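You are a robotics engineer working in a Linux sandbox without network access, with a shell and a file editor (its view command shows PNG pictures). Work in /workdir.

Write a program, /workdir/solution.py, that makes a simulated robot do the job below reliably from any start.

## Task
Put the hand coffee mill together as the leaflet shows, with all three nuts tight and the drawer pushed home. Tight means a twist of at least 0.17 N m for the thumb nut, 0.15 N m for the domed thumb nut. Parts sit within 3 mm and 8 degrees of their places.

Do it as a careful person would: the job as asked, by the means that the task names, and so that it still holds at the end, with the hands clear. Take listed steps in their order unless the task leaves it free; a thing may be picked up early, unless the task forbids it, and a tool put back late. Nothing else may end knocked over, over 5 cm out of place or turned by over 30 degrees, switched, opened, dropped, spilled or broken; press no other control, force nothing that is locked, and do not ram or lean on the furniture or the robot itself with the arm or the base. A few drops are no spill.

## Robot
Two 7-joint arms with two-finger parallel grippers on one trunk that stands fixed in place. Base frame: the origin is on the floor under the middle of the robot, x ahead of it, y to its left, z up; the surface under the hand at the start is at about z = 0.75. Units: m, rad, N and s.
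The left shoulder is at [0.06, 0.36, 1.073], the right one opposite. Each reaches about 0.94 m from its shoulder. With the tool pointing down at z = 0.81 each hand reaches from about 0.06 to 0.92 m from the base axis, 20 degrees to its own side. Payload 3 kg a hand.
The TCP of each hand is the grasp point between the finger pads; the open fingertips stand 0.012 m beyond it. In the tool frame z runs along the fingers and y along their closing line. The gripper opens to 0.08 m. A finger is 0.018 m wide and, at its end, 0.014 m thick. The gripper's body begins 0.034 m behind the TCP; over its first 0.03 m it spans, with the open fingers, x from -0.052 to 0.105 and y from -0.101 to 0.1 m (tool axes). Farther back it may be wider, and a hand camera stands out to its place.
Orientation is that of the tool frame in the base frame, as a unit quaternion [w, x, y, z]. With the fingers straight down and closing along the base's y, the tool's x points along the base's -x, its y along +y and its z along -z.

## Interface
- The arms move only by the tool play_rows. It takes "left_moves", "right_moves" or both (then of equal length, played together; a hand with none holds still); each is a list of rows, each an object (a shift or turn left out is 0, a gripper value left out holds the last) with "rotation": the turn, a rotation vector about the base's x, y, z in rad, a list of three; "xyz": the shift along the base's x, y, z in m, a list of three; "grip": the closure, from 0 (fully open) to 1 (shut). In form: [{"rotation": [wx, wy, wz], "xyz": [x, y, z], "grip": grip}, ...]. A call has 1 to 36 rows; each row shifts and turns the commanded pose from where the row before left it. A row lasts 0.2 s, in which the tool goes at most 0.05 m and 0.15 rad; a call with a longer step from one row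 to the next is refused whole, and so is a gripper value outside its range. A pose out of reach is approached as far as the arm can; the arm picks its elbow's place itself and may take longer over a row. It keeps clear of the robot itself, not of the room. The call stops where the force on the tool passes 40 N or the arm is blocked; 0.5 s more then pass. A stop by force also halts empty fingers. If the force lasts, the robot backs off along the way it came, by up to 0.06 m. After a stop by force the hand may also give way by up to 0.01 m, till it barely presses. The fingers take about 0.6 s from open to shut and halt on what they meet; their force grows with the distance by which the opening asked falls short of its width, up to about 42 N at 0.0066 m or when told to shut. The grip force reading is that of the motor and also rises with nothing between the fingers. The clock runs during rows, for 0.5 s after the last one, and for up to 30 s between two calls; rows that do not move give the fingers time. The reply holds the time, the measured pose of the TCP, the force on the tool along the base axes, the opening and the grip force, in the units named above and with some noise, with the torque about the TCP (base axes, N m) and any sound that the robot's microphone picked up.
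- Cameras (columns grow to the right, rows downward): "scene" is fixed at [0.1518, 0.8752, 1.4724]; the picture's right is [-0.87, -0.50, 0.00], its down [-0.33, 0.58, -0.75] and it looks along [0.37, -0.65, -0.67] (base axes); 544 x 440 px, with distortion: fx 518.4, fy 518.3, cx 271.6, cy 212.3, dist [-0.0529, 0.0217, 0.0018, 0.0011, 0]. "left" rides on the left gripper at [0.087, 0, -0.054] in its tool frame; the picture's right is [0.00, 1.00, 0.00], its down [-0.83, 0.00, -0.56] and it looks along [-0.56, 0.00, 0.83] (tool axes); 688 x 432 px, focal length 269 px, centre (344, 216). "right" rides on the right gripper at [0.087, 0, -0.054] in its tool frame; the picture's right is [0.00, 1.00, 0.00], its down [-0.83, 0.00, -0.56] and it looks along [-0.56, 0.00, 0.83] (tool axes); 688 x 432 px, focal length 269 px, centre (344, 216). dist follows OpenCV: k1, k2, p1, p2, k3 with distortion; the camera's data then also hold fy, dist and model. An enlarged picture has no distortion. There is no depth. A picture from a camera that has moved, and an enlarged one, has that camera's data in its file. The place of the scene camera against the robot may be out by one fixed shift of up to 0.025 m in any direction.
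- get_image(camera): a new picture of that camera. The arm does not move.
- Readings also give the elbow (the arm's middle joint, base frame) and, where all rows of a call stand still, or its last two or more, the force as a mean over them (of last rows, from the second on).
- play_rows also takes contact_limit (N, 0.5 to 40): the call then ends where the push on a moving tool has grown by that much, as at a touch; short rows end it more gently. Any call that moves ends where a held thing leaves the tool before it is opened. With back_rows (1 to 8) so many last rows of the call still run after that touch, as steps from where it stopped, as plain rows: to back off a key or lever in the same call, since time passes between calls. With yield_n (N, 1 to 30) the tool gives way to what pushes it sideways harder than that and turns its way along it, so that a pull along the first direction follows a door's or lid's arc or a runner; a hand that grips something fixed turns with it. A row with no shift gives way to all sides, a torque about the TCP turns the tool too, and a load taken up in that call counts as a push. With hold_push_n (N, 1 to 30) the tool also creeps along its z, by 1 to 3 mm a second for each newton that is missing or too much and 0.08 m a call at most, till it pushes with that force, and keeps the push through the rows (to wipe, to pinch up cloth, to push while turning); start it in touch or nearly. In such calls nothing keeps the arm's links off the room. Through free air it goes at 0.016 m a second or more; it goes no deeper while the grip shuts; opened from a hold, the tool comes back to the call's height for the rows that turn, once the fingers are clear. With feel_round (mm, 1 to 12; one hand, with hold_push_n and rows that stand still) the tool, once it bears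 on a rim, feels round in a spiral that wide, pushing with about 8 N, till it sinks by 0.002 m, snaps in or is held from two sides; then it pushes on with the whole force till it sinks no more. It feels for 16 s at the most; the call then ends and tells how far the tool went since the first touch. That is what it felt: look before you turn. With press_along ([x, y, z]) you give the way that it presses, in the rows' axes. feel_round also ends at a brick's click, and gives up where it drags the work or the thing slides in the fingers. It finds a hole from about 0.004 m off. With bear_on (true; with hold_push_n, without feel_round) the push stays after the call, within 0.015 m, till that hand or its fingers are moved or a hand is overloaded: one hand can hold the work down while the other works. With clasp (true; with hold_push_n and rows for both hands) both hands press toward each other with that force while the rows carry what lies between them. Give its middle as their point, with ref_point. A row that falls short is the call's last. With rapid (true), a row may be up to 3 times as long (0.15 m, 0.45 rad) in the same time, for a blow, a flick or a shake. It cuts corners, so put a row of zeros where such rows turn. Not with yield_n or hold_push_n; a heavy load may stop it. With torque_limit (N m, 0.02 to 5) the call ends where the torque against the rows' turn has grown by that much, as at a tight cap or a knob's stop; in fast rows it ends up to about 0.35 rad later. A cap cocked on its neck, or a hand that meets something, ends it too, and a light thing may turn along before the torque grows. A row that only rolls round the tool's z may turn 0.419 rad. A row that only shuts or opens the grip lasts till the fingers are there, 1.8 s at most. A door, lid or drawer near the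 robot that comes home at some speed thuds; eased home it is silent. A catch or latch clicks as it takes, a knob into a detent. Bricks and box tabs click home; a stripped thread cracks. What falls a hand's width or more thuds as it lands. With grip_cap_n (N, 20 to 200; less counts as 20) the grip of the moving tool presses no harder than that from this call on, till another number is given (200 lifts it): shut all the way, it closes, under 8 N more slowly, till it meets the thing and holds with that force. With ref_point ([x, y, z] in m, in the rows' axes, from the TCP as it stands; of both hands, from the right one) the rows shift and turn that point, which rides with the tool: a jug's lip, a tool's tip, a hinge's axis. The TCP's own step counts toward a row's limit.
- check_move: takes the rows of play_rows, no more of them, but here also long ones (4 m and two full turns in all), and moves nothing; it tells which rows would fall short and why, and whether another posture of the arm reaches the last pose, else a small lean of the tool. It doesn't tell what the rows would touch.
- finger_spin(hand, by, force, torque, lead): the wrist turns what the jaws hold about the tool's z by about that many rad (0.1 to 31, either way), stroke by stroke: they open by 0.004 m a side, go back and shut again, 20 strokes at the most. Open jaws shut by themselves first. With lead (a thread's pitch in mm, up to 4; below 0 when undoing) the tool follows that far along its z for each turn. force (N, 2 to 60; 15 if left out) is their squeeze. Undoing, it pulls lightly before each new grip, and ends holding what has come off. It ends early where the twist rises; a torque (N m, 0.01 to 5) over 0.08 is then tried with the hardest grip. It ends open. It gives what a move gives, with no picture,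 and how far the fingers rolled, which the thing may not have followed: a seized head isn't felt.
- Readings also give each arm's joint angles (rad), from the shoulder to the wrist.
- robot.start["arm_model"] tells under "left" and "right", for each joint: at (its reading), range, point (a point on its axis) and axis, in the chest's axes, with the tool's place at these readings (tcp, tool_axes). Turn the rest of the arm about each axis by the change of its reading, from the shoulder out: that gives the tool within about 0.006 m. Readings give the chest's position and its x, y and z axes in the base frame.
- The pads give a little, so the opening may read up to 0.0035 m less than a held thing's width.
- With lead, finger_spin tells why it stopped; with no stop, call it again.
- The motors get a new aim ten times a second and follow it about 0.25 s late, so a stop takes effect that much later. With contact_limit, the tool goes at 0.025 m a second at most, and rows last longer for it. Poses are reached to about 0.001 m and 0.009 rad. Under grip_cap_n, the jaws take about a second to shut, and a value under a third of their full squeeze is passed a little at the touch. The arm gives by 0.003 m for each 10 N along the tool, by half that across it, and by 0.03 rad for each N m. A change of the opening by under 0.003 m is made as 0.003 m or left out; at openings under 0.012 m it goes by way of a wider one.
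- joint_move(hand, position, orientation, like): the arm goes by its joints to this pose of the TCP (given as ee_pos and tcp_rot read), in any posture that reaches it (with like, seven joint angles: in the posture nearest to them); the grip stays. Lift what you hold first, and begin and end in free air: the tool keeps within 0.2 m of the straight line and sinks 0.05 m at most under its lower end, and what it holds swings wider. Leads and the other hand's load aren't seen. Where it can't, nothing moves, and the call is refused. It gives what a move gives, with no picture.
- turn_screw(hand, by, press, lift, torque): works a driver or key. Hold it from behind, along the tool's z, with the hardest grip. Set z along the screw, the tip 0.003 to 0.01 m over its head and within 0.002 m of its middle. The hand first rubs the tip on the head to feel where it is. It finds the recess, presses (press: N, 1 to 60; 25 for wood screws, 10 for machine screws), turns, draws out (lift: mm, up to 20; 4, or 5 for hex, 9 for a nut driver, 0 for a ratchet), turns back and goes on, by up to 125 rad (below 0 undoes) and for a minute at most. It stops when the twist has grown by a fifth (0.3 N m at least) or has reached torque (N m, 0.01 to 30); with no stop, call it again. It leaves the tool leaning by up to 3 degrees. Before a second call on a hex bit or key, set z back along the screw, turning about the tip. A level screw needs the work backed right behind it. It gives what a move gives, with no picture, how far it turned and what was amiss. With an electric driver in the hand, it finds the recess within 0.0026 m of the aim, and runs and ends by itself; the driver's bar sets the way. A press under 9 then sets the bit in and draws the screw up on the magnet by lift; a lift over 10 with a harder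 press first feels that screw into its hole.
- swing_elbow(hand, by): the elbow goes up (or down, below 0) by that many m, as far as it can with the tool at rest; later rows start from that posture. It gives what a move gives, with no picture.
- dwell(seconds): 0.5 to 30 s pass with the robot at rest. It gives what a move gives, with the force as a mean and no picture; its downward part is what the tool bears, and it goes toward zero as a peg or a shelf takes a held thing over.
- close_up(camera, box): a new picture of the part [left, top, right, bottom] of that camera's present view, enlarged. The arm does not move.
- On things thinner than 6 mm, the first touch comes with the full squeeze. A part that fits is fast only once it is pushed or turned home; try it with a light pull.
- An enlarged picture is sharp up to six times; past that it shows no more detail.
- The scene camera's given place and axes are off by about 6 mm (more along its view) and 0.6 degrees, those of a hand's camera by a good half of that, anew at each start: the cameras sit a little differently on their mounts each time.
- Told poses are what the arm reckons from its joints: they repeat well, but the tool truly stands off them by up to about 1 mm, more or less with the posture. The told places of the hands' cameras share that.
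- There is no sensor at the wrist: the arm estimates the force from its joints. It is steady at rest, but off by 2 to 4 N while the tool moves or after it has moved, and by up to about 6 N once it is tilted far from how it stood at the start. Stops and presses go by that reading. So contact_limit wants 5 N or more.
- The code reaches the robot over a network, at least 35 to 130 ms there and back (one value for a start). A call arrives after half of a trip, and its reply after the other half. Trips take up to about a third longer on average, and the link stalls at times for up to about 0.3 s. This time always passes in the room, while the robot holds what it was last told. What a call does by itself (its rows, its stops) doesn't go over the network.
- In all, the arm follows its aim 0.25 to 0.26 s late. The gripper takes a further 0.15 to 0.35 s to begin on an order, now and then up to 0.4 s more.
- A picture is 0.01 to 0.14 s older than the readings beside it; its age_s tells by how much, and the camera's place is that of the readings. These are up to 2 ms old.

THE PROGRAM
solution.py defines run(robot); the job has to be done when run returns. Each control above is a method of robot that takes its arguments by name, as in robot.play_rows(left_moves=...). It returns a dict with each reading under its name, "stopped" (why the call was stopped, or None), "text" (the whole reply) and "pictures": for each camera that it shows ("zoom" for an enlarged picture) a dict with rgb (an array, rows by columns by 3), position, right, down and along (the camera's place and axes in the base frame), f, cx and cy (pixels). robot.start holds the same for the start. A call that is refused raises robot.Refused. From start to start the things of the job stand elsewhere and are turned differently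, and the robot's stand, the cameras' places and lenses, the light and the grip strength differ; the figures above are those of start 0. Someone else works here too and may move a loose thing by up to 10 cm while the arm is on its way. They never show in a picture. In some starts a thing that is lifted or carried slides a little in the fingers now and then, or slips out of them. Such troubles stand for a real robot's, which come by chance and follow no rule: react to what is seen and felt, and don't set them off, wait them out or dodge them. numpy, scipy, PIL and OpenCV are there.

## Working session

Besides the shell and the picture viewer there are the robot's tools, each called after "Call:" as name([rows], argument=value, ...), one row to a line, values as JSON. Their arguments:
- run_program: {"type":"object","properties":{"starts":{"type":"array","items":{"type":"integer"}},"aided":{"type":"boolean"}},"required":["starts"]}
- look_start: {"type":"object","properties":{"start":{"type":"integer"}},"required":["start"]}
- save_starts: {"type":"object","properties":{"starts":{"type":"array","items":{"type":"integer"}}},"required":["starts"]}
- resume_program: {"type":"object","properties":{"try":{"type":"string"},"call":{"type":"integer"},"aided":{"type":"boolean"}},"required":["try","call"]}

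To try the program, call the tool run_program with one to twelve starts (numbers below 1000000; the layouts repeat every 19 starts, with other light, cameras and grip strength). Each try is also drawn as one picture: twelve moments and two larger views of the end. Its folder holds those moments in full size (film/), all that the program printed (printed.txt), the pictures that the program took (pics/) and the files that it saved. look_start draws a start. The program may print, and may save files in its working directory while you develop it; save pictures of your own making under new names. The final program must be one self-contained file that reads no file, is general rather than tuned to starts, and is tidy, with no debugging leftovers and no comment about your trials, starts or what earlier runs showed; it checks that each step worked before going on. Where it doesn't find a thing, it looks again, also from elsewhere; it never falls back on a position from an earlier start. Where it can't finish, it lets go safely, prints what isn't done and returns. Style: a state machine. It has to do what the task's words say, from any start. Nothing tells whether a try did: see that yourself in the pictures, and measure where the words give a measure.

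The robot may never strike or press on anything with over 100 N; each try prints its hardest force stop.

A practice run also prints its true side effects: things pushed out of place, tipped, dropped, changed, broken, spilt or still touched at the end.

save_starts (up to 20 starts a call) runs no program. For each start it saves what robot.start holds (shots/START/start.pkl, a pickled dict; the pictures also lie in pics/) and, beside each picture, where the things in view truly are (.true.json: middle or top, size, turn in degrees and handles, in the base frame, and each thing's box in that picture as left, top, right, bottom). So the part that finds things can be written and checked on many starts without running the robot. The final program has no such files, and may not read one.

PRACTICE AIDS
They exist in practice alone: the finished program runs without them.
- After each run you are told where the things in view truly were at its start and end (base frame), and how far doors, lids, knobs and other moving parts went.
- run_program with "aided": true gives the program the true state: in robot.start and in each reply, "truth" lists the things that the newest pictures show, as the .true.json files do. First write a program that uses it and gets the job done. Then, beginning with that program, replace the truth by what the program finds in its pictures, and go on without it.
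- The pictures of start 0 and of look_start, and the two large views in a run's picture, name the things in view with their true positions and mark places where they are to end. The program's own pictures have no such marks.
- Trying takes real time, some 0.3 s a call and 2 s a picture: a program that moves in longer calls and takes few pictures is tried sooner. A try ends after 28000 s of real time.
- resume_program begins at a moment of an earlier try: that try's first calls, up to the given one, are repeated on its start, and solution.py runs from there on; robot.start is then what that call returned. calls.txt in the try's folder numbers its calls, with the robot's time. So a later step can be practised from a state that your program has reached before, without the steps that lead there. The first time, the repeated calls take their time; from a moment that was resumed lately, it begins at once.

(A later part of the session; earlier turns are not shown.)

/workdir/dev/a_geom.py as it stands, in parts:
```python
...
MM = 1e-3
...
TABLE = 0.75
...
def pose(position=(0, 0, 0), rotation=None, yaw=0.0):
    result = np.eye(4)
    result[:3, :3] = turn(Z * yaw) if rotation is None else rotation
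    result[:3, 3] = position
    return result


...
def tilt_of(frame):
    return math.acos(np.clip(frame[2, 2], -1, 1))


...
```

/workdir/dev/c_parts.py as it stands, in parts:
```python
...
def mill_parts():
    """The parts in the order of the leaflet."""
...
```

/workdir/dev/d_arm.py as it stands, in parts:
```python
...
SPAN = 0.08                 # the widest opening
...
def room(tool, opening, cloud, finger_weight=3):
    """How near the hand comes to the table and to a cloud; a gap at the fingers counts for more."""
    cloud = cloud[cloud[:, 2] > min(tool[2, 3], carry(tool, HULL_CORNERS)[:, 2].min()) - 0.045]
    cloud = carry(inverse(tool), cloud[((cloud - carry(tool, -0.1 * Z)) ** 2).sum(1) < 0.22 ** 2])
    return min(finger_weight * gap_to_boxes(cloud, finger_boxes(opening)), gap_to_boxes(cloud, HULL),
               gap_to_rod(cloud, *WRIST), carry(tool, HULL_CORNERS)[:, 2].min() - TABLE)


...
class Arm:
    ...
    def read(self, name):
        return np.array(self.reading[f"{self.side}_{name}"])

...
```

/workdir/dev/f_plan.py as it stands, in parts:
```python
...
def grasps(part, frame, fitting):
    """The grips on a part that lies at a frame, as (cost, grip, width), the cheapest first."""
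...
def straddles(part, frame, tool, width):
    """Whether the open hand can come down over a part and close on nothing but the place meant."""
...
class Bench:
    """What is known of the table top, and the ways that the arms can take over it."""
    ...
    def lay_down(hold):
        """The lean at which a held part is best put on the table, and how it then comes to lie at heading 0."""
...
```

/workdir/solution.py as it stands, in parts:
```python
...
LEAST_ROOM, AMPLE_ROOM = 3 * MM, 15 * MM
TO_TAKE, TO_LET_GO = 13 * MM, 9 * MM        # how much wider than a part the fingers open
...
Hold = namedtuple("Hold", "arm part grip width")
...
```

```bash
cd /workdir && cat dev/z_debug.py dev/t23.py dev/t9.py dev/mock.py; cat /tmp/a.txt /tmp/b.txt | cut -c1-160
```

```text
# ---- development only
import pickle, time, traceback, sys
_LOG=open('log.txt','w',buffering=1); _N=[0]; _T=[0.0]; _C=[0]; _J=[None]; _TAG=['']
def log(*a): print('%6.1f c%d'%(_T[0],_C[0]),*a,file=_LOG)
def fmt(T): return '[%.1f %.1f %.1f] y%.1f t%.1f'%(*(T[:3,3]/MM),math.degrees(yaw_of(T)),math.degrees(tilt_of(T)))
def _draw(placed,tag):
    ims={}
    for view,shape,rel in placed:
        if id(view) not in ims: ims[id(view)]=(255*(view.rgb[:,:,::-1]/255.)**0.7).astype(np.uint8).copy()
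        im=ims[id(view)]; t=Trace(view,shape,rel,0.6*MM)
        if len(t.points):
            m=t.likeness(np.zeros(len(t.points)),0.2*MM)[0].max(1)
            for (u,v),k in zip(t.pixels,m): cv2.circle(im,(int(u*16),int(v*16)),12,(0,255,0) if k>0.4 else (0,0,255),-1,cv2.LINE_AA,4)
    for k,im in enumerate(ims.values()): cv2.imwrite('d%03d_%s%d.jpg'%(_N[0],tag,k),im,[1,80])
    _N[0]+=1
def _name(shape):
    j=_J[0]; return next((p.name.split()[0] for p in j.bench.parts if p.shape is shape),'square')
_locate=locate
def locate(shapes,views,guess,leeway,reach):
    f,m=_locate(shapes,views,guess,leeway,reach); who=sys._getframe(1).f_code.co_name
    if who=='fit': who=sys._getframe(2).f_code.co_name
    if who not in('spot','<listcomp>','<genexpr>','sight_square','best_of') and _J[0].bench.case.frame is not None:
        b=_J[0].bench; n=_name(shapes[0]); rel=inverse(b.case.frame)@f
        log('   fit d%03d'%_N[0],who,n,'met %.2f'%m,'d',((f[:3,3]-guess[:3,3])/MM).round(1),np.degrees(turn_between(guess,f)).round(1),fmt(f) if n=='case' or np.linalg.norm(rel[:2,3])>.2 else 'rel '+fmt(rel))
        _draw(laid(shapes,views,f),n)
    elif who=='sight_square': _J[0]._sq=(views,shapes); _J[0]._sqm=getattr(_J[0],'_sqm',[])[-3:]+[round(m,2)]
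    return f,m
def _after(cls,name,fn):
    old=getattr(cls,name)
    def new(self,*a,**k):
        r=old(self,*a,**k); fn(self,r,*a,**k); return r
    setattr(cls,name,new)
def _sq(c,r,arm):
    f=c.bench.spindle.frame@pose(Z*SQUARE*MM); log('   square d%03d'%_N[0],[float(x) for x in _J[0]._sqm],r,fmt(inverse(c.bench.case.frame)@f)); _draw(laid(_J[0]._sq[1],_J[0]._sq[0],f),'square')
_after(Crew,'sight_square',_sq)
def _spot(c,r,part,views,*a):
    white=c.bench.left.white
    log('   spot',part.name,' | '.join('%.2f %s'%(s,fmt(f)) for s,f in r[:(5 if part.tint is None else 3)]),'tint',[np.round(t,2).tolist() for t in [v.tint(part.shape,r[0][1],white) for v in views] if t is not None][:2] if r else '')
_after(Crew,'spot',_spot)
def _mo(c,r,part,views,guesses):
    guess=guesses[0]
    log('   make_out d%03d'%_N[0],part.name,'met %.2f'%r[1],fmt(guess),'->',fmt(r[0])); _draw(laid([part.shape],views,r[0]),'ex')
_after(Crew,'make_out',_mo)
def _cal(c,r,arm,views,*a):
    P=laid([c.bench.case.shape],views,c.bench.case.frame)
    log('   calib',arm.side,(arm.mount[:3,3]/MM).round(2),turn_between(np.eye(4),arm.mount).round(4),'met %.2f'%support(P),fmt(c.bench.case.frame))
_after(Crew,'calibrate',_cal)
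def _ori(c,r,views):
    f=c.bench.case.frame; F=[f@pose(yaw=k*math.pi/2) for k in range(4)]
    log('   orient',fmt(f),'tops',[round(float(support(laid([c.bench.case.shape],views,g))),2) for g in F[:2]],'fronts',[round((matches(laid([c.opening],views,g))-.3).sum()) for g in F])
_after(Crew,'orient_case',_ori)
_after(Arm,'feel',lambda a,r,t,*x:log('   feel short %.1f'%(r/MM),'F',a.reading[a.side+'_ft_force'],'side',((a.tool[:3,3]-t[:3,3])/MM).round(1)))
_after(Arm,'grip',lambda a,r,o:log('   grip %.1f'%(a.opening/MM)))
_travel=Crew.travel
def travel(c,arm,goal,*a):
    t0,q0=arm.tool,arm.joints
    try: _travel(c,arm,goal,*a)
    except Setback as e:
        log('   travel:',e,'from',fmt(t0),'h%.2f'%heading_of(t0),q0.round(2).tolist(),'to',fmt(goal),'h%.2f'%heading_of(goal),'now',fmt(arm.tool)); _save(_J[0],'plan'); raise
Crew.travel=travel
_after(Arm,'wriggle',lambda a,r,t,*x:log('   wriggle short %.1f'%(r/MM),'F',a.reading[a.side+'_ft_force'],'side',((a.tool[:3,3]-t[:3,3])/MM).round(1)))
_follow=Arm.follow
def follow(a,poses,*x,**k):
    tr=a.track(poses) if len(poses)>6 else None; _follow(a,poses,*x,**k)
    if tr and (np.abs(tr[-1]-a.joints).max()>.15): log('   track',tr[-1].round(2),'real',a.joints.round(2))
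Arm.follow=follow
_call=Arm.call
def _tour(c,r,steps):
    if len(steps)>1: pickle.dump(([[dict(rgb=cv2.imencode('.png',v.rgb)[1],told=v.told,f=v.f,centre=v.centre) for v in g] for g in r],_J[0]._start.get('truth')),open('tour.pk','wb'))
_after(Crew,'tour',_tour)
TIME_ALLOWED=1500; SETBACKS_A_STEP=6
def call(self,name,**k):
    _C[0]+=1; t0=_T[0]
    if _T[0]>1800 or _C[0]>1800: raise KeyboardInterrupt('cap')
    try: r=getattr(self.robot,name)(**k)
    except self.robot.Refused as e: log('   REFUSED',name,e); raise Refused(f'{name} was refused: {e}')
    _T[0]=r.get('t',_T[0])
    if r.get('stopped') or name in('joint_move','swing_elbow','finger_spin'): log('   call',name,'%.1fs'%(_T[0]-t0),r.get('stopped'),r.get('fingers rolled',''),'q',np.round(r.get(self.side+'_joint angles',[]),2).tolist())
    if f'{self.side}_ee_pos' in r: self.reading=r
    if 'left the tool' in (r.get('stopped') or ''): raise Dropped('the part slipped out of the fingers')
    return r
Arm.call=call
def _wrap(name):
    old=getattr(Job,name)
    def new(self):
        t0=time.process_time(); m=self.move
        log(name.upper(),self.step.name)
        _save(self,name)
        try: r=old(self)
        except Setback as e: log('  SETBACK',e); raise
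        except Exception: log('  SETBACK ERROR',traceback.format_exc()); raise
        if name=='plan' and r is State.GRASP:
            m=self.move; t=m.hold.part.frame@m.hold.grip; g=m.goal@m.hold.grip
            log('  move',m.hold.arm.side,m.hold.part.name,'at',fmt(m.hold.part.frame),'h%.1f>%.1f lean %.2f>%.2f'%(heading_of(t),heading_of(g),math.atan2(t[2,0],-t[2,2]),math.atan2(g[2,0],-g[2,2])),'fit' if m.fitting else 'to '+fmt(m.goal),'cpu %.1f'%(time.process_time()-t0))
        return r
    setattr(Job,name,new)
def _save(j,name):
    if name=='plan':
        b=j.bench
        pickle.dump(dict(fixed=b.fixed.astype(np.float32),parts=[(p.frame,p.known,p.mounted,p.done,p.spoilt) for p in b.parts],arms=[(a.mount,a.calibrated,{k:v for k,v in a.reading.items() if k not in('pictures','truth')}) for a in b.arms],start=None),open('st%03d.pk'%_C[0],'wb'))
for _s in State:
    if _s is not State.END: _wrap(_s.name.lower())
def run(robot):
    j=_J[0]=Job(robot); j._start=robot.start; pickle.dump(robot.start,open('start.pk','wb'))
    try: j.run()
    except BaseException: log(traceback.format_exc()); print(traceback.format_exc()[-600:])
    log('END cpu %.0f'%time.process_time())
__name__='x'; exec(open('/workdir/dev/mock.py').read().replace("t0=time.time(); j.run(); print(","return j,m\n    print("))
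SETBACKS_A_STEP=2; MOVES_A_STEP=7
import io,contextlib
def trial(k,idx,r,seed):
    j,m=dry(k); b=j.bench; part=b.parts[idx]; rng=np.random.default_rng(seed)
    j.surveyed=j.measured=True; b.left.calibrated=b.right.calibrated=True
    b.case.frame=pose((.6,.28,TABLE),yaw=math.radians(-165)); b.case.done=True
    for p in b.parts[1:idx]: p.frame,p.mounted,p.done=b.home(p),True,True
    for p in b.parts[idx+1:]: p.frame,p.known=None,False
    a=rng.uniform(1.6,4.7); part.frame=pose(b.case.frame[:3,3]+rng.uniform(.16,.24)*level(a),yaw=rng.uniform(0,6.3))@part.rests[r].frame
    log=[]; _p=j.plan
    def plan():
        if part.mounted: return State.END
        s=_p()
        if s is State.GRASP: log.append('%s%s t%.0f'%(j.move.hold.arm.side[0],'' if j.move.hold.part is part else j.move.hold.part.name,math.degrees(tilt_of(part.frame)))+(' fit' if j.move.fitting else ''))
        return s
    def find():
        if j.move and j.move.hold.part is part:
            R=toppled(part.shape,part.frame[:3,:3],j.move.hold.arm.tool[:3,1])
            if R is not None:
                f=pose(rotation=R); part.frame=shifted(f,[*(part.middle()-part.middle(f))[:2],TABLE-lowest(part.shape,f)])
        part.known=True; return State.PLAN
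    j.plan,j.find=plan,find; j.leave=lambda:State.END
    with contextlib.redirect_stdout(io.StringIO()) as o: j.run()
    return ('ok ' if part.mounted else 'FAIL ')+' > '.join(log)+('' if part.mounted else ' '+o.getvalue()[-60:].replace('\n','|'))
for idx in map(int,sys.argv[1:]):
    p=mill_parts()[idx]
    for r,rest in enumerate(p.rests):
        if r: print(p.name,rest.up.round(2),'|',' || '.join(trial(0,idx,r,s) for s in range(3)),flush=True)
__name__='x'; exec(open('/workdir/dev/mock.py').read())
SETBACKS_A_STEP=1
_s=Arm.swing_to
def sw(a,t):
    import sys
    if sys._getframe(1).f_locals.get('hold'): print('  JM with load',sys._getframe(1).f_locals['hold'].part.name,a.side)
    _s(a,t)
Arm.swing_to=sw
_p=Job.plan
def plan(j):
    r=_p(j)
    if r is State.GRASP and not j.move.fitting: print('   ',j.step.name,':',j.move.hold.arm.side,j.move.hold.part.name,fmt(j.move.hold.part.frame)[:-10],'->',fmt(j.move.goal)[:-10])
    return r
Job.plan=plan
for k in map(int,sys.argv[1:]):
    try: dry(k)
    except AssertionError as e: print('ASSERT',k,e)

exec(open('/workdir/dev/off.py').read())
import traceback
class Mock:
    class Refused(Exception): pass
    def __init__(s,k):
        s.start=pickle.load(open(f'/workdir/shots/{k}/start.pkl','rb')); s.r={k:v for k,v in s.start.items() if k!='pictures'}; s.t=0; s.n=0; s.block=0; s.pics=0; s.jm=0; s.se=0
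        s.A={n:Arm(s,n) for n in('left','right')}; s.q={n:a.joints for n,a in s.A.items()}; s.o={n:.08 for n in s.A}; s.watch=None
    def reply(s,**k):
        s.n+=1
        for n,a in s.A.items():
            T=a.links(s.q[n])[0]; x,y,z,w=Rotation.from_matrix(T[:3,:3]).as_quat()
            s.r.update({n+'_ee_pos':T[:3,3],n+'_tcp_rot':[w,x,y,z],n+'_joint angles':s.q[n],n+'_opening':s.o[n]})
        return dict(s.r,stopped=None,**k)
    def play_rows(s,left_moves=None,right_moves=None,contact_limit=None,**kw):
        n='left' if left_moves else 'right'; rows=left_moves or right_moves; a=s.A[n]; T=a.links(s.q[n])[0]; assert 0<len(rows)<=36
        for r in rows:
            d,w=np.array(r.get('xyz',[0,0,0.])),np.array(r.get('rotation',[0,0,0.]))
            if np.linalg.norm(d)>.05 or np.linalg.norm(w)>(.419 if np.linalg.norm(np.cross(w,T[:3,2]))<.02 else .15): raise s.Refused('row too long %s %s'%(d,w))
            T=nudged(T,np.r_[d,w]); s.t+=.2
            for _ in range(4): s.q[n]=np.clip(a._approach(T,s.q[n])[0],*a.limits.T)
            if 'grip' in r:
                o=.08*(1-r['grip']); s.t+=.6
                if o>s.block: s.block=0
                s.o[n]=max(o,s.block)
            if s.watch: s.watch(n,a.links(s.q[n])[0],s.q[n])
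        s.t+=.6; return s.reply()
    def joint_move(s,hand,position,orientation,like):
        s.jm+=1; s.t+=2; q0=s.q[hand]; s.q[hand]=np.array(like)
        for u in np.linspace(0,1,12):
            q=q0+(s.q[hand]-q0)*u
            if s.watch: s.watch(hand,s.A[hand].links(q)[0],q)
        return s.reply()
    def swing_elbow(s,hand,by):
        a=s.A[hand]; T=a.links(s.q[hand])[0]; s.se+=1; s.t+=1.2
        for _ in range(60):
            q=s.q[hand]; t,pv,ax=a.links(q); J=np.vstack([np.cross(ax,t[:3,3]-pv).T,.3*ax.T]); n=np.linalg.svd(J)[2][-1]
            c=[a._approach(T,a._approach(T,q+d*n)[0])[0] for d in(-.06,0,.06)]; c=[x for x in c if a.slack(x)>0] or [q]; s.q[hand]=min(c,key=a.droop)
        return s.reply()
def dry(k,verbose=False):
    B=bench(k); m=Mock(k); j=Job(m); b=j.bench; c=j.crew; near={}
    b.fixed=B.fixed
    for p,q in zip(b.parts,B.parts):
        p.frame,p.known=q.frame,q.known
        if not p.known: p.frame,p.known=pose((.36,.1+.06*b.parts.index(p),TABLE)),True
    def look(arm,points=None): m.pics+=1; return 1
    Arm.look=look; c.screened=lambda v:v
    def cal(arm,views,*a): arm.calibrated=True; assert len(views)>1; near['views '+arm.side]=len(views)
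    c.calibrate=cal; c.orient_case=lambda v:0
    def survey(): c.tour((0*X,-.07*X,.07*Y)); cal(b.left,c.circle_case(b.left))
    c.survey=survey
    c.sight=lambda arm,*a,**k:bool(c.look(arm)); c.sight_case=c.sight_crank=lambda arm:c.look(arm); c.sight_square=lambda arm:bool(c.look(arm))
    g=j.grasp
    def grasp():
        og=Arm.grip
        def gr(a,o):
            if o==0: m.block=j.move.hold.width
            og(a,o)
        Arm.grip=gr
        try: return g()
        finally: Arm.grip=og
    j.grasp=grasp
    def rd(nut,h,sw):
        a=b.left; t=j.over_nut(nut,h)[0]; a.go(t); q=a.joints; a.play(a.stroke_rows(sw,.025,SCREW_OPENING)); assert np.abs(a.joints-q).max()<.05,'stroke hits a limit'; nut.frame=shifted(nut.frame,-Z*nut.rest_of_way*MM); m.t+=nut.rest_of_way*6.28/sw*4.7
    j.run_down=rd
    def watch(n,T,q):
        a=m.A[n]; o='right' if n=='left' else 'left'; O=m.A[o]; oc=O.cloud(O.links(m.q[o])[0],m.q[o],m.o[o])
        own=j.move.hold.part if j.move else None
        for tag,cl in(('things',b.cloud(own,j.step)),('arm',oc)):
            d=min(room(T,m.o[n],cl,1) if tag=='things' else gap_to_boxes(carry(inverse(T),cl),HULL),a.forearm_room(q,cl))
            if d<(.001 if tag=='things' else .015): key=(tag,j.step.name,S[0],n); (verbose and print('NEAR',key,round(d*1000),fmt(T),round(a.forearm_room(q,cl)*1000))); near[key]=min(near.get(key,99),round(d*1000))
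    m.watch=watch; S=['']
    for st in State:
        if st is not State.END:
            def w(f=getattr(j,st.name.lower()),nm=st.name):
                S[0]=nm
                if verbose: print('%5.0f'%m.t,nm,j.step.name,m.q['left'].round(1))
                try: return f()
                except Setback as e:
                    print('   in',nm,[x.name for x in traceback.extract_tb(e.__traceback__)][1:],fmt(b.left.tool),m.q['left'].round(1)); raise
            setattr(j,st.name.lower(),w)
    t0=time.time(); j.run(); print('== %d: %.0f s, %d calls, %d pics, %d jm, %d se, cpu %.0f'%(k,m.t,m.n,m.pics,m.jm,m.se,time.time()-t0),near,flush=True); return j,m
if __name__=='__main__':
    SETBACKS_A_STEP=2
    for k in map(int,sys.argv[1:]): dry(k,len(sys.argv)==2)
spindle [ 0.99  0.   -0.13] | ok r t98 fit || ok l t98 fit || ok l t98 fit
spindle [ 0. -0. -1.] | FAIL  .7 -0.5  1.4  0.4  1.5 -3. ]|spindle: no hand can get at it| || FAIL  .7 -0.5  1.4  0.4  1.5 -3. ]|spindle: no hand can get at it|
ring burr [-0. -0. -1.] | FAIL l t180  -0.   2.7  1.1  0.5 -2.5]|ring burr: no hand can get at it| || FAIL l t180  -0.   2.7 -1.2  1.  -0.3]|ring burr: no hand 
ring burr [-0.42  0.91 -0.  ] | FAIL   -0.5  1.4  0.4  1.5 -3. ]|ring burr: no hand can get at it| || FAIL   -0.5  1.4  0.4  1.5 -3. ]|ring burr: no hand can ge
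ring burr [-0.42 -0.91 -0.  ] | FAIL   -0.5  1.4  0.4  1.5 -3. ]|ring burr: no hand can get at it| || FAIL   -0.5  1.4  0.4  1.5 -3. ]|ring burr: no hand can ge
ring burr [-0.09 -1.   -0.  ] | FAIL   -0.5  1.4  0.4  1.5 -3. ]|ring burr: no hand can get at it| || FAIL   -0.5  1.4  0.4  1.5 -3. ]|ring burr: no hand can ge
ring burr [ 0.8  -0.37  0.48] | ok l t61 > l t0 fit || ok l t61 > l t0 fit || ok l t61 > l t0 fit
ring burr [0.8  0.37 0.48] | ok l t61 > l t0 fit || ok l t61 > l t0 fit || ok l t61 > l t0 fit
ring burr [ 0.86 -0.    0.51] | ok l t59 > l t0 fit || ok l t59 > l t0 fit || ok l t59 > l t0 fit
ring burr [ 0.7  -0.49 -0.52] | ok l t121 > l t67 > l t0 fit || ok l t121 > l t68 > l t1 fit || ok l t121 > l t0 fit
ring burr [ 0.7   0.49 -0.52] | ok l t121 > l t0 fit || ok l t121 > l t0 fit || ok l t121 > l t0 fit
hopper [ 0.  0. -1.] | FAIL  0.7 -0.5  1.4  0.4  1.5 -3. ]|hopper: no hand can get at it| || FAIL  0.7 -0.5  1.4  0.4  1.5 -3. ]|hopper: no hand can get at it| 
hopper [ 0.22 -0.34 -0.91] | FAIL  0.7 -0.5  1.4  0.4  1.5 -3. ]|hopper: no hand can get at it| || FAIL  0.7 -0.5  1.4  0.4  1.5 -3. ]|hopper: no hand can get a
hopper [ 0.22  0.34 -0.91] | FAIL  0.7 -0.5  1.4  0.4  1.5 -3. ]|hopper: no hand can get at it| || FAIL  0.7 -0.5  1.4  0.4  1.5 -3. ]|hopper: no hand can get a
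hopper [-0.4  -0.07 -0.91] | FAIL  0.7 -0.5  1.4  0.4  1.5 -3. ]|hopper: no hand can get at it| || FAIL  0.7 -0.5  1.4  0.4  1.5 -3. ]|hopper: no hand can get a
hopper [-0.24 -0.95  0.18] | FAIL  0.7 -0.5  1.4  0.4  1.5 -3. ]|hopper: no hand can get at it| || FAIL  0.7 -0.5  1.4  0.4  1.5 -3. ]|hopper: no hand can get a
hopper [ 0.24 -0.95  0.18] | ok l t80 fit || ok r t80 > l t0 fit || ok l t80 > l t0 fit
hopper [ 0.48 -0.75 -0.46] | FAIL  0.7 -0.5  1.4  0.4  1.5 -3. ]|hopper: no hand can get at it| || FAIL  0.7 -0.5  1.4  0.4  1.5 -3. ]|hopper: no hand can get a
hopper [ 0.48  0.75 -0.46] | FAIL  0.7 -0.5  1.4  0.4  1.5 -3. ]|hopper: no hand can get at it| || FAIL  0.7 -0.5  1.4  0.4  1.5 -3. ]|hopper: no hand can get a
first thumb nut [ 0. -0. -1.] | ok l t180 > l t90 fit || ok l t180 > l t90 fit || ok l t180 > l t90 fit
first thumb nut [0.   0.81 0.59] | FAIL   1.4  0.4  1.5 -3. ]|first thumb nut: no hand can get at it| || ok l t54 fit || FAIL   1.4  0.4  1.5 -3. ]|first thumb 
first thumb nut [-0.76  0.65  0.  ] | ok l t90 fit || ok l t90 fit || ok l t90 fit
collar [ 0.82 -0.57 -0.  ] | ok r t90 fit || ok r t90 fit || ok l t90 fit
crank [-0.06 -0.93  0.36] | FAIL   0.7 -0.5  1.4  0.4  1.5 -3. ]|crank: no hand can get at it| || FAIL   0.7 -0.5  1.4  0.4  1.5 -3. ]|crank: no hand can get at
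crank [-0.06  0.93  0.36] | FAIL   0.7 -0.5  1.4  0.4  1.5 -3. ]|crank: no hand can get at it| || ok l t69 > l t0 fit || FAIL   0.7 -0.5  1.4  0.4  1.5 -3. ]|cr
crank [ 0.03 -1.   -0.  ] | FAIL   0.7 -0.5  1.4  0.4  1.5 -3. ]|crank: no hand can get at it| || FAIL   0.7 -0.5  1.4  0.4  1.5 -3. ]|crank: no hand can get at
crank [0.03 1.   0.  ] | FAIL   0.7 -0.5  1.4  0.4  1.5 -3. ]|crank: no hand can get at it| || ok l t90 > l t0 fit || ok l t90 > l t0 fit
crank [ 0.29 -0.   -0.96] | FAIL   0.7 -0.5  1.4  0.4  1.5 -3. ]|crank: no hand can get at it| || FAIL   0.7 -0.5  1.4  0.4  1.5 -3. ]|crank: no hand can get at
crank [ 0.22 -0.66 -0.71] | FAIL   0.7 -0.5  1.4  0.4  1.5 -3. ]|crank: no hand can get at it| || FAIL   0.7 -0.5  1.4  0.4  1.5 -3. ]|crank: no hand can get at
crank [ 0.22  0.66 -0.71] | FAIL   0.7 -0.5  1.4  0.4  1.5 -3. ]|crank: no hand can get at it| || FAIL   0.7 -0.5  1.4  0.4  1.5 -3. ]|crank: no hand can get at
```

```bash
cd /workdir && cat dev/e_find.py | sed -n 1,70p; cat dev/off.py; cat > dev/t24.py <<'E'
__name__='x'; exec(open('/workdir/dev/off.py').read())
for idx in map(int,sys.argv[1:]):
    p=mill_parts()[idx]
    for r,rest in enumerate(p.rests):
        f=pose((.5,.3,TABLE))@rest.frame
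        G=grasps(p,f,False); S=[g for g in G if straddles(p,f,f@g[1],g[2])]
        R=[g for g in S if room(f@g[1],min(g[2]+TO_TAKE,SPAN),np.zeros((1,3)))>LEAST_ROOM]
        L=[Bench.lay_down(Hold(None,p,g[1],g[2])) for g in R[:60]]
        t=sorted({(round(g[2]/MM),round(math.degrees(math.acos(np.clip(l[2][2,2],-1,1)))/5)*5) for g,l in zip(R,L) if l[1] is not None})
        print(p.name,r,rest.up.round(2),'tilt %.0f'%math.degrees(tilt_of(f)),'grasps',Counter(round(g[2]/MM) for g in G),'straddle',Counter(round(g[2]/MM) for g in S),'room',len(R),'->',t)
E
OMP_NUM_THREADS=1 python3 dev/t24.py 1 2 3 4 6 7 8 9 | sed 's/Counter//g'
```

```text
# --------------------------------------------------------------------------- searching pictures

CELL = 2 * MM               # the grain of a bird's-eye map
TILE = 24                   # cells that share one template
WAYS = 8                    # edge directions that are told apart


class Rest:
    """One way in which a shape can lie on a level surface, and how it then looks from each side."""

    def __init__(self, shape, up, symmetry):
        self.shape, self.up = shape, up
        tipped = Rotation.align_vectors([Z], [up])[0].as_matrix()
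        cloud = shape.cloud @ tipped.T
        low, high = cloud.min(0), cloud.max(0)
        self.frame = pose(-np.array([*(low + high)[:2] / 2, low[2]]), tipped)
        self.radius = np.linalg.norm(carry(self.frame, shape.cloud)[:, :2], axis=1).max()
        period = 2 * math.pi / (symmetry if abs(up[2]) > 0.99 else 1)
        count = math.ceil(period * self.radius / (3.5 * CELL))
        self.yaws = np.arange(count) * period / count
        self.height = np.median(carry(self.frame, shape.points)[:, 2])
        self._looks = {}

    def look(self, slant, side):
        """Some of the edge points, with their directions, as seen at this slant from this side."""
        key = (min(round(slant / 0.25), 4), round(side / (math.pi / 8)) % 16)
        if key not in self._looks:
            eye = turn(Z * key[1] * math.pi / 8) @ turn(Y * max(0.25 * key[0], 0.05)) @ Z * 0.45
            points, tangents = self.shape.edges(carry(inverse(self.frame), eye))
            some = np.linspace(0, len(points) - 1, 56).astype(int)
            self._looks[key] = carry(self.frame, points[some]), tangents[some] @ self.frame[:3, :3].T
        return self._looks[key]


def stable_ups(shape, symmetry):
    """The directions, in the shape's axes, that point up when it lies at rest; its own z comes first."""
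    faces, middle = ConvexHull(shape.cloud).equations, shape.cloud.mean(0)
    heights = -(faces[:, :3] @ middle + faces[:, 3])
    spins = [turn(Z * k * 2 * math.pi / symmetry) for k in range(symmetry)]
    ups = [Z]
    for i in np.argsort(heights):
        up = -faces[i, :3]
        new = max((spin @ up) @ other for spin in spins for other in ups) < math.cos(0.3)
        if new and (faces[:, :3] @ (middle - up * heights[i]) + faces[:, 3]).max() < 0.02 * MM:
            ups.append(up)
    return ups


def edge_map(view, height, corner, size):
    """A bird's-eye map of the plane at a height that tells, for each direction, where edges run that way."""
    xs, ys = (corner[i] + CELL * np.arange(size[i]) for i in (0, 1))
    pixels = view.project(np.stack([*np.meshgrid(xs, ys, indexing="ij"), np.full(size, height)], -1))
    image = view.sample(pixels, int(np.clip(math.log2(CELL * view.f / (view.camera[2, 3] - height)), 0, 3)))
    dx, dy = (cv2.Sobel(image, -1, *order, scale=1 / 8) for order in ((0, 1), (1, 0)))
    xx, xy, yy = (dx * dx).sum(2), (dx * dy).sum(2), (dy * dy).sum(2)
    shown = view.inside(pixels) & (cv2.remap(view.unmasked, pixels.astype(np.float32), None, cv2.INTER_NEAREST) > 0)
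    strength = shown * (xx + yy) / (xx + yy + 0.012 ** 2)
    layers = []
    for angle in np.arange(WAYS) * math.pi / WAYS:
        c, s = math.cos(angle), math.sin(angle)
        share = (s * s * xx - 2 * s * c * xy + c * c * yy) / (xx + yy + 1e-12)
        layer = (strength * share ** 5).astype(np.float32)
        layers.append((layer + 2 * cv2.dilate(layer, np.ones((3, 3)))) / 3)
    return (100 * (layers - 0.8 * np.mean(layers, 0))).astype(np.int8)


def scan(view, rest, surface, area, most=8):
    """The likeliest poses, with their scores, of a shape that lies in this way within an area (low, high)."""
import sys,time,pickle; sys.path.insert(0,'/workdir/dev'); import sv,lay
for f in 'a_geom b_fit e_find c_parts d_arm f_plan g_crew h_job'.split(): exec(compile(open(f'/workdir/dev/{f}.py').read(),f,'exec'))
NM={'mill case':'case','burr spindle':'spindle','ring burr':'ring','hopper':'hopper','thumb nut':'nut','thrust collar':'collar','crank':'crank','domed thumb nut':'dome','grounds drawer':'drawer'}
def tp(t): n=NM[t['name']]; return pose(t['centre'][:2]+[TABLE],yaw=math.radians(t['yaw']))@pose({'crank':(-.0438,0,0),'drawer':(0,-.0447,0)}.get(n,(0,0,0)))
def fmt(T): return '[%.1f %.1f %.1f] yaw %.1f tilt %.2f'%(*(T[:3,3]/MM),math.degrees(yaw_of(T)),math.degrees(tilt_of(T)))
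class R0:
    def __init__(s,k): s.start=pickle.load(open(f'/workdir/shots/{k}/start.pkl','rb'))
def bench(k):
    r=R0(k); b=Bench(Arm(r,'left'),Arm(r,'right')); T=lay.truth(k); nuts=list(b.nuts); fx=[]
    for t in T:
        n=NM.get(t['name'])
        if n:
            p=(nuts.pop(0) if nuts else b.case) if n=="nut" else getattr(b,n)
            if not p.known: p.frame=tp(t); p.known=True
        elif 'syrup' in t['name']:
            fx.append(carry(pose(t['centre'][:2]+[TABLE],yaw=math.radians(t['yaw'])),Shape(2).box((-25,25),(-25,25),(0,105)).box((-10,10),(-10,10),(105,132)).cloud))
            if 'vanilla' in t['name']: sh=np.array(t['centre'])-(.628,-.165,.816)
    L=([np.array(t['centre']) for t in T if 'leaflet' in t['name']]+[np.array((.91,.33,0))])[0]-sh
    for y0,y1,x0 in((L[1]-.21,L[1]+.21,L[0]-.0965),(-.6,-.185,.82)):
        fx.append(np.array([(x0+s*.12,y,TABLE+s*.265) for s in np.arange(0,1,.02) for y in np.arange(y0,y1,.006)])+sh)
    fx.append(carry(pose(np.array((.72,.41,.75))+sh),Shape(2).lathe([(0,0),(22,0),(22,15),(0,15)]).cloud))
    b.fixed=np.vstack(fx); return b
def desc(m,fr):
    if m is None: return None
    t=fr@m.hold.grip; g=m.goal@m.hold.grip
    return '%s %s h%.1f>%.1f lean %.2f %s'%(m.hold.arm.side[0],m.hold.part.name[:6],heading_of(t),heading_of(g),math.atan2(t[2,0],-t[2,2]),'fit' if m.fitting else 'to '+fmt(m.goal))
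spindle 0 [0. 0. 1.] tilt 0 grasps ({10: 144}) straddle ({10: 144}) room 144 -> [(10, 0)]
spindle 1 [ 0.99  0.   -0.13] tilt 98 grasps ({10: 12}) straddle ({10: 9}) room 8 -> [(10, 0), (10, 95), (10, 100)]
spindle 2 [ 0. -0. -1.] tilt 180 grasps ({10: 288}) straddle () room 0 -> []
ring burr 0 [0. 0. 1.] tilt 0 grasps ({47: 288}) straddle ({47: 228}) room 228 -> [(47, 0)]
ring burr 1 [-0. -0. -1.] tilt 180 grasps ({47: 432}) straddle ({47: 272}) room 244 -> [(47, 105), (47, 180)]
ring burr 2 [-0.42  0.91 -0.  ] tilt 90 grasps ({47: 48}) straddle () room 0 -> []
ring burr 3 [-0.42 -0.91 -0.  ] tilt 90 grasps ({47: 48}) straddle () room 0 -> []
ring burr 4 [-0.09 -1.   -0.  ] tilt 90 grasps ({47: 48}) straddle () room 0 -> []
ring burr 5 [ 0.8  -0.37  0.48] tilt 61 grasps ({47: 48}) straddle ({47: 48}) room 48 -> [(47, 0), (47, 60)]
ring burr 6 [0.8  0.37 0.48] tilt 61 grasps ({47: 48}) straddle ({47: 48}) room 48 -> [(47, 0), (47, 60)]
ring burr 7 [ 0.86 -0.    0.51] tilt 59 grasps ({47: 48}) straddle ({47: 48}) room 48 -> [(47, 0)]
ring burr 8 [ 0.7  -0.49 -0.52] tilt 121 grasps ({47: 48}) straddle ({47: 48}) room 48 -> [(47, 0), (47, 65), (47, 70), (47, 180)]
ring burr 9 [ 0.7   0.49 -0.52] tilt 121 grasps ({47: 48}) straddle ({47: 48}) room 48 -> [(47, 0), (47, 65), (47, 70), (47, 180)]
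hopper 0 [0. 0. 1.] tilt 0 grasps ({22: 288, 68: 12}) straddle ({22: 288}) room 288 -> [(22, 0)]
hopper 1 [ 0.  0. -1.] tilt 180 grasps ({22: 288, 68: 24}) straddle ({68: 16}) room 16 -> [(68, 155)]
hopper 2 [ 0.22 -0.34 -0.91] tilt 156 grasps ({22: 24}) straddle () room 0 -> []
hopper 3 [ 0.22  0.34 -0.91] tilt 156 grasps ({22: 24}) straddle () room 0 -> []
hopper 4 [-0.4  -0.07 -0.91] tilt 156 grasps ({22: 24, 68: 24}) straddle ({68: 15}) room 15 -> [(68, 155)]
hopper 5 [-0.24 -0.95  0.18] tilt 80 grasps ({22: 48}) straddle ({22: 16}) room 16 -> [(22, 0)]
hopper 6 [ 0.24 -0.95  0.18] tilt 80 grasps ({22: 48}) straddle ({22: 13}) room 13 -> [(22, 0)]
hopper 7 [ 0.48 -0.75 -0.46] tilt 117 grasps ({22: 48}) straddle () room 0 -> []
hopper 8 [ 0.48  0.75 -0.46] tilt 117 grasps ({22: 48}) straddle () room 0 -> []
first thumb nut 0 [0. 0. 1.] tilt 0 grasps ({25: 144}) straddle ({25: 144}) room 120 -> [(25, 0)]
first thumb nut 1 [ 0. -0. -1.] tilt 180 grasps ({25: 144}) straddle ({25: 144}) room 120 -> [(25, 90), (25, 180)]
first thumb nut 2 [0.   0.81 0.59] tilt 54 grasps ({25: 24}) straddle ({25: 24}) room 20 -> [(25, 0), (25, 55)]
first thumb nut 3 [-0.76  0.65  0.  ] tilt 90 grasps ({25: 24}) straddle ({25: 24}) room 20 -> [(25, 0), (25, 55), (25, 90)]
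collar 0 [0. 0. 1.] tilt 0 grasps ({32: 144}) straddle ({32: 144}) room 120 -> [(32, 0)]
collar 1 [ 0.82 -0.57 -0.  ] tilt 90 grasps ({32: 24}) straddle ({32: 24}) room 24 -> [(32, 0), (32, 180)]
crank 0 [0. 0. 1.] tilt 0 grasps ({26: 144, 11: 12, 21: 6}) straddle ({26: 144, 11: 9, 21: 4}) room 155 -> [(11, 0), (21, 0), (26, 0)]
crank 1 [-0.06 -0.93  0.36] tilt 69 grasps ({26: 24}) straddle ({26: 24}) room 20 -> [(26, 0), (26, 70)]
crank 2 [-0.06  0.93  0.36] tilt 69 grasps ({26: 24}) straddle ({26: 24}) room 20 -> [(26, 0), (26, 70)]
crank 3 [ 0.03 -1.   -0.  ] tilt 90 grasps ({26: 24, 4: 24}) straddle ({26: 24, 4: 23}) room 39 -> [(4, 90), (26, 0), (26, 90)]
crank 4 [0.03 1.   0.  ] tilt 90 grasps ({26: 24, 4: 24}) straddle ({26: 24, 4: 23}) room 39 -> [(4, 90), (26, 0), (26, 90)]
crank 5 [ 0.29 -0.   -0.96] tilt 163 grasps ({26: 288, 11: 24, 21: 12}) straddle ({26: 60, 11: 22, 21: 8}) room 84 -> [(11, 160), (11, 165), (21, 165), (26, 160), (26, 165)]
crank 6 [ 0.22 -0.66 -0.71] tilt 136 grasps ({26: 24}) straddle ({26: 16}) room 14 -> [(26, 135)]
crank 7 [ 0.22  0.66 -0.71] tilt 136 grasps ({26: 24}) straddle ({26: 16}) room 14 -> [(26, 135)]
domed nut 0 [0. 0. 1.] tilt 0 grasps ({25: 144}) straddle ({25: 144}) room 120 -> [(25, 0)]
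domed nut 1 [-0.07 -0.02 -1.  ] tilt 176 grasps ({25: 288}) straddle ({25: 288}) room 240 -> [(25, 175)]
domed nut 2 [-0.54  0.84 -0.  ] tilt 90 grasps ({25: 24}) straddle ({25: 24}) room 20 -> [(25, 0), (25, 90)]
drawer 0 [0. 0. 1.] tilt 0 grasps ({5: 84}) straddle ({5: 68}) room 68 -> [(5, 0)]
drawer 1 [-0.   -0.05 -1.  ] tilt 177 grasps ({5: 108}) straddle () room 0 -> []
drawer 2 [ 1.   -0.04 -0.  ] tilt 90 grasps ({5: 24}) straddle () room 0 -> []
drawer 3 [-1.   -0.04  0.  ] tilt 90 grasps ({5: 24}) straddle () room 0 -> []
drawer 4 [-0. -1.  0.] tilt 90 grasps ({5: 144}) straddle () room 0 -> []
drawer 5 [0.45 0.89 0.  ] tilt 90 grasps () straddle () room 0 -> []
drawer 6 [-0.45  0.89  0.  ] tilt 90 grasps () straddle () room 0 -> []
```

```bash
cd /workdir/runs && for d in 02[4-9]_* 03*_*; do [ -f $d/log.txt ] && awk -v d=$d '/^ *[0-9.]+ c[0-9]+ [A-Z_]+ /{st=$3" "$4" "$5} /SETBACK the part slipped/{printf "%s t=%s in %s => ", d,$1,st; w=1} w&&/make_out/{last=$0} w&&/  move /{sub(/.*move /,""); print substr($0,1,110); w=0} END{if(w)print "(none)"}' $d/log.txt; done
```

```text
028_start55 t=254.1 in GRASP hopper  => 028_start55 t=254.8 in FIND hopper  => left hopper at [687.9 668.5 750.9] y156.8 t0.1 h-1.5>-1.2 lean 0.00>0.00 fit cpu 2.3
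028_start58 t=373.3 in CARRY hopper  => left hopper at [646.9 454.4 753.7] y69.4 t8.3 h-0.6>-1.5 lean 0.55>0.69 fit cpu 2.8
028_start58 t=616.9 in GRASP second thumb => left second thumb nut at [577.2 429.1 748.6] y-0.0 t0.9 h-1.3>3.0 lean 0.00>0.00 fit cpu 0.3
028_start58 t=650.6 in CARRY second thumb => left second thumb nut at [648.2 306.8 748.5] y0.0 t0.0 h1.3>0.9 lean 0.80>0.80 fit cpu 1.4
028_start59 t=179.8 in CARRY hopper  => left hopper at [376.4 364.0 750.7] y81.8 t0.0 h-0.4>2.3 lean 0.80>0.80 fit cpu 1.9
028_start59 t=913.6 in CARRY domed nut => left domed nut at [604.1 -12.2 750.0] y0.0 t0.9 h-2.1>3.1 lean -0.00>0.01 fit cpu 0.6
028_start59 t=1262.8 in CARRY drawer  => left drawer at [445.3 -27.4 749.3] y-61.8 t0.3 h0.5>-1.4 lean -0.30>-0.30 fit cpu 0.2
028_start63 t=630.9 in CARRY domed nut => (none)
031_start88 t=257.9 in CARRY ring burr => left crank at [605.4 148.5 749.5] y-174.0 t0.1 h3.0>3.0 lean -0.00>0.00 to [423.5 -95.5 750.0] y-174.0 t0.0 cp
```

```bash
cd /workdir/runs && ls | sed 's/_.*//' | sort | uniq -c | tail -14; grep -l "slipped out" */log.txt | wc -l; for d in 029_* 030_* 031_*; do echo "$d: $(grep -a SETBACK $d/log.txt | sed 's/.*SETBACK //' | cut -c1-60 | tr '\n' '|')"; done
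```

```text
      1 018
      4 019
      6 020
      1 021
      4 022
     10 023
      1 024
      1 025
      1 026
      1 027
      8 028
     12 029
      2 030
     12 031
17
029_start67: ERROR Traceback (most recent call last):|ERROR Traceback (most recent call last):|ERROR Traceback (most recent call last):|ERROR Traceback (most recent call last):|ERROR Traceback (most recent call last):|ERROR Traceback (most recent call last):|
029_start68: ERROR Traceback (most recent call last):|ERROR Traceback (most recent call last):|ERROR Traceback (most recent call last):|ERROR Traceback (most recent call last):|ERROR Traceback (most recent call last):|ERROR Traceback (most recent call last):|
029_start69: ERROR Traceback (most recent call last):|ERROR Traceback (most recent call last):|ERROR Traceback (most recent call last):|ERROR Traceback (most recent call last):|ERROR Traceback (most recent call last):|ERROR Traceback (most recent call last):|
029_start70: ERROR Traceback (most recent call last):|ERROR Traceback (most recent call last):|ERROR Traceback (most recent call last):|ERROR Traceback (most recent call last):|ERROR Traceback (most recent call last):|ERROR Traceback (most recent call last):|
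029_start71: ERROR Traceback (most recent call last):|ERROR Traceback (most recent call last):|ERROR Traceback (most recent call last):|ERROR Traceback (most recent call last):|ERROR Traceback (most recent call last):|ERROR Traceback (most recent call last):|
029_start72: ERROR Traceback (most recent call last):|ERROR Traceback (most recent call last):|ERROR Traceback (most recent call last):|ERROR Traceback (most recent call last):|ERROR Traceback (most recent call last):|ERROR Traceback (most recent call last):|
029_start73: ERROR Traceback (most recent call last):|ERROR Traceback (most recent call last):|ERROR Traceback (most recent call last):|ERROR Traceback (most recent call last):|ERROR Traceback (most recent call last):|ERROR Traceback (most recent call last):|
029_start74: ERROR Traceback (most recent call last):|ERROR Traceback (most recent call last):|ERROR Traceback (most recent call last):|ERROR Traceback (most recent call last):|ERROR Traceback (most recent call last):|ERROR Traceback (most recent call last):|
029_start75: ERROR Traceback (most recent call last):|ERROR Traceback (most recent call last):|ERROR Traceback (most recent call last):|ERROR Traceback (most recent call last):|ERROR Traceback (most recent call last):|ERROR Traceback (most recent call last):|
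029_start76: ERROR Traceback (most recent call last):|ERROR Traceback (most recent call last):|ERROR Traceback (most recent call last):|ERROR Traceback (most recent call last):|ERROR Traceback (most recent call last):|ERROR Traceback (most recent call last):|
029_start77: ERROR Traceback (most recent call last):|ERROR Traceback (most recent call last):|ERROR Traceback (most recent call last):|ERROR Traceback (most recent call last):|ERROR Traceback (most recent call last):|ERROR Traceback (most recent call last):|
029_start78: ERROR Traceback (most recent call last):|ERROR Traceback (most recent call last):|ERROR Traceback (most recent call last):|ERROR Traceback (most recent call last):|ERROR Traceback (most recent call last):|ERROR Traceback (most recent call last):|
030_start79: 
030_start80: the case is not where it was seen|the case is not where it was seen|the case is not where it was seen|the case is not where it was seen|the case is not where it was seen|the case is not where it was seen|
031_start81: 
031_start82: 
031_start83: 
031_start84: no hand can get at it|
031_start85: 
031_start86: 
031_start87: the second thumb nut does not go home|
031_start88: the part slipped out of the fingers|no hand can get at it|the ring burr is nowhere to be seen|the ring burr is nowhere to be seen|no hand can get at it|the ring burr is nowhere to be seen|
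031_start89: the spindle is nowhere to be seen|the spindle is nowhere to be seen|the fingers did not close on the ring burr as they should|the second thumb nut does not go home|the crank does not sit in the fingers as it should|no hand can get at it|no hand can get at it|no hand can get at it|no hand can get at it|no hand can get at it|
031_start90: 
031_start91: there is no room to stop the crank|there is no room to stop the crank|there is no room to stop the crank|there is no room to stop the crank|there is no room to stop the crank|there is no room to stop the crank|
031_start92: the drawer does not sit in its place|the case is not where it was seen|the case is not where it was seen|the drawer does not go home|the drawer is nowhere to be seen|no hand can get at it|
```

```bash
cd /workdir/runs && for d in $(grep -l "slipped out" */log.txt | xargs -n1 dirname); do awk -v d=$d '/^ *[0-9.]+ c[0-9]+ [A-Z_]+ /{st=$3" "$4" "$5} /SETBACK.*slipped out/{printf "%s t=%s in %s => ", d,$1,st; w=1} w&&/  move /{sub(/.*move /,""); print substr($0,1,64); w=0} END{if(w)print "(none)"}' $d/log.txt; done
```

```text
019_start39 t=251.6 in CARRY ring burr => left ring burr at [492.9 379.1 750.4] y18.6 t0.1 h-0.5>1.9 lean 
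019_start39 t=314.9 in CARRY ring burr => left ring burr at [445.5 392.2 750.0] y-1.9 t0.2 h-0.8>1.9 lean 
019_start39 t=433.1 in CARRY ring burr => (none)
019_start40 t=202.3 in GRASP ring burr => left ring burr at [608.3 409.1 750.3] y12.3 t0.3 h-0.6>-0.6 lean
019_start40 t=365.0 in CARRY ring burr => left ring burr at [423.3 -59.4 750.3] y161.6 t0.3 h-1.1>-0.9 lea
020_start40 t=645.7 in CARRY ring burr => left ring burr at [482.2 401.1 750.4] y103.1 t0.3 h1.0>-0.6 lean
020_start42 t=116.6 in CARRY case  => left case at [669.1 297.2 749.3] y5.1 t0.0 h0.1>-0.2 lean 0.00>0
020_start42 t=250.3 in CARRY ring burr => left ring burr at [629.6 590.6 749.0] y10.5 t0.1 h-0.6>-1.0 lean
020_start44 t=224.0 in CARRY hopper  => left hopper at [655.9 569.1 751.1] y115.0 t0.3 h0.4>-0.6 lean 0.
022_start47 t=108.1 in CARRY case  => left case at [515.0 148.2 749.7] y-11.4 t0.0 h-0.2>-0.2 lean 0.0
022_start48 t=662.8 in CARRY collar  => left collar at [696.7 327.3 749.7] y0.0 t0.3 h-0.3>-1.4 lean 0.0
022_start48 t=717.1 in CARRY crank  => left crank at [590.3 241.3 750.0] y-70.4 t0.5 h-1.2>-0.9 lean 0.
023_start50 t=106.8 in CARRY case  => left case at [676.0 265.3 749.7] y-91.3 t0.0 h-1.6>-0.8 lean -0.
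023_start50 t=697.4 in CARRY crank  => left crank at [463.8 74.9 750.0] y83.7 t0.1 h1.5>0.1 lean 0.30>0
023_start50 t=1166.4 in CARRY drawer  => (none)
023_start52 t=675.3 in CARRY crank  => (none)
023_start54 t=121.6 in CARRY case  => left case at [636.0 307.2 749.8] y43.6 t0.0 h0.8>-0.0 lean -0.00
023_start56 t=139.8 in CARRY case  => left case at [695.4 202.9 749.2] y-178.3 t0.0 h-3.1>-2.9 lean 0.
023_start56 t=204.9 in CARRY case  => left spindle at [482.3 373.9 749.0] y0.0 t0.1 h-1.8>3.0 lean 0.0
023_start56 t=885.1 in CARRY domed nut => (none)
023_start66 t=599.9 in CARRY collar  => left collar at [697.1 335.9 750.2] y0.0 t0.3 h-1.0>-3.1 lean -0.
028_start55 t=254.1 in GRASP hopper  => 028_start55 t=254.8 in FIND hopper  => left hopper at [687.9 668.5 750.9] y156.8 t0.1 h-1.5>-1.2 lean 0
028_start58 t=373.3 in CARRY hopper  => left hopper at [646.9 454.4 753.7] y69.4 t8.3 h-0.6>-1.5 lean 0.
028_start58 t=616.9 in GRASP second thumb => left second thumb nut at [577.2 429.1 748.6] y-0.0 t0.9 h-1.3>3.
028_start58 t=650.6 in CARRY second thumb => left second thumb nut at [648.2 306.8 748.5] y0.0 t0.0 h1.3>0.9 
028_start59 t=179.8 in CARRY hopper  => left hopper at [376.4 364.0 750.7] y81.8 t0.0 h-0.4>2.3 lean 0.8
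028_start59 t=913.6 in CARRY domed nut => left domed nut at [604.1 -12.2 750.0] y0.0 t0.9 h-2.1>3.1 lean -
028_start59 t=1262.8 in CARRY drawer  => left drawer at [445.3 -27.4 749.3] y-61.8 t0.3 h0.5>-1.4 lean -0
028_start63 t=630.9 in CARRY domed nut => (none)
031_start88 t=257.9 in CARRY ring burr => left crank at [605.4 148.5 749.5] y-174.0 t0.1 h3.0>3.0 lean -0.
```

```bash
cd /workdir/runs && for x in "019_start39 433" "023_start50 1166" "023_start52 675" "023_start56 885" "028_start63 630"; do set -- $x; echo "== $1"; awk -v t=$2 '$1+0>=t-1' $1/log.txt | grep -a -E "SETBACK|make_out|call play|END" | head -7 | cut -c1-170; done; ls 028_start63 | head -30 | tr '\n' ' '
```

```text
== 019_start39
 433.1 c273    call play_rows 2.4s stopped in row 9 (left hand): the held thing left the tool; the commanded pose is now the measured one  q [0.03, 0.63, -0.01, 1.9, -0.0
 433.1 c273   SETBACK the part slipped out of the fingers
 437.2 c274 END cpu 71
== 023_start50
1166.4 c752    call play_rows 3.1s stopped in row 12 (left hand): the held thing left the tool; the commanded pose is now the measured one  q [0.42, 0.06, 0.02, 2.5, -0.4
1166.4 c752   SETBACK the part slipped out of the fingers
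1188.0 c760   SETBACK no hand can get at it
1210.2 c768   SETBACK no hand can get at it
1232.9 c776   SETBACK no hand can get at it
1237.5 c777 END cpu 117
== 023_start52
 675.3 c433    call play_rows 2.4s stopped in row 8 (left hand): the held thing left the tool; the commanded pose is now the measured one  q [0.42, 0.23, -0.5, 2.25, 0.31
 675.3 c433   SETBACK the part slipped out of the fingers
 776.8 c469   SETBACK the crank is nowhere to be seen
 842.3 c492   SETBACK the crank is nowhere to be seen
 910.6 c516   SETBACK the crank is nowhere to be seen
 982.0 c540   SETBACK the crank is nowhere to be seen
1057.0 c566   SETBACK the crank is nowhere to be seen
== 023_start56
 885.1 c531    call play_rows 1.4s stopped in row 3 (left hand): the held thing left the tool; the commanded pose is now the measured one  q [-0.26, 0.49, 0.53, 1.8, -0.2
 885.1 c531   SETBACK the part slipped out of the fingers
 960.6 c566   SETBACK the domed nut is nowhere to be seen
 997.9 c582   SETBACK the domed nut is nowhere to be seen
1034.5 c598   SETBACK the domed nut is nowhere to be seen
1059.7 c612   SETBACK the domed nut is nowhere to be seen
1070.8 c613 END cpu 119
== 028_start63
 630.9 c394    call play_rows 3.2s stopped in row 12 (left hand): the held thing left the tool; the commanded pose is now the measured one  q [-0.3, 0.24, 0.5, 2.13, -0.1
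 630.9 c394   SETBACK the part slipped out of the fingers
 640.2 c398    make_out d107 domed nut met 0.38 [632.2 263.9 915.0] y-81.3 t0.0 -> [613.0 253.2 936.7] y-143.7 t176.0
 664.2 c406    make_out d108 domed nut met 0.26 [567.2 308.9 849.4] y-171.2 t90.0 -> [611.2 342.2 845.4] y-0.9 t3.2
 673.4 c410    make_out d109 domed nut met 0.20 [478.5 368.9 750.0] y0.0 t0.0 -> [462.7 364.4 777.8] y-133.1 t146.4
 695.9 c422   SETBACK the domed nut is nowhere to be seen
 728.5 c437   SETBACK the domed nut is nowhere to be seen
calls.txt d000_case0.jpg d001_case0.jpg d002_case0.jpg d003_case0.jpg d004_spindle0.jpg d005_spindle0.jpg d006_spindle0.jpg d007_case0.jpg d008_spindle0.jpg d009_case0.jpg d010_case0.jpg d011_spindle0.jpg d012_ring0.jpg d013_ring0.jpg d014_ring0.jpg d015_case0.jpg d016_square0.jpg d017_ring0.jpg d018_case0.jpg d019_square0.jpg d020_ring0.jpg d021_case0.jpg d022_case0.jpg d023_ring0.jpg d024_hopper0.jpg d025_hopper0.jpg d026_hopper0.jpg d027_case0.jpg d028_square0.jpg 
```

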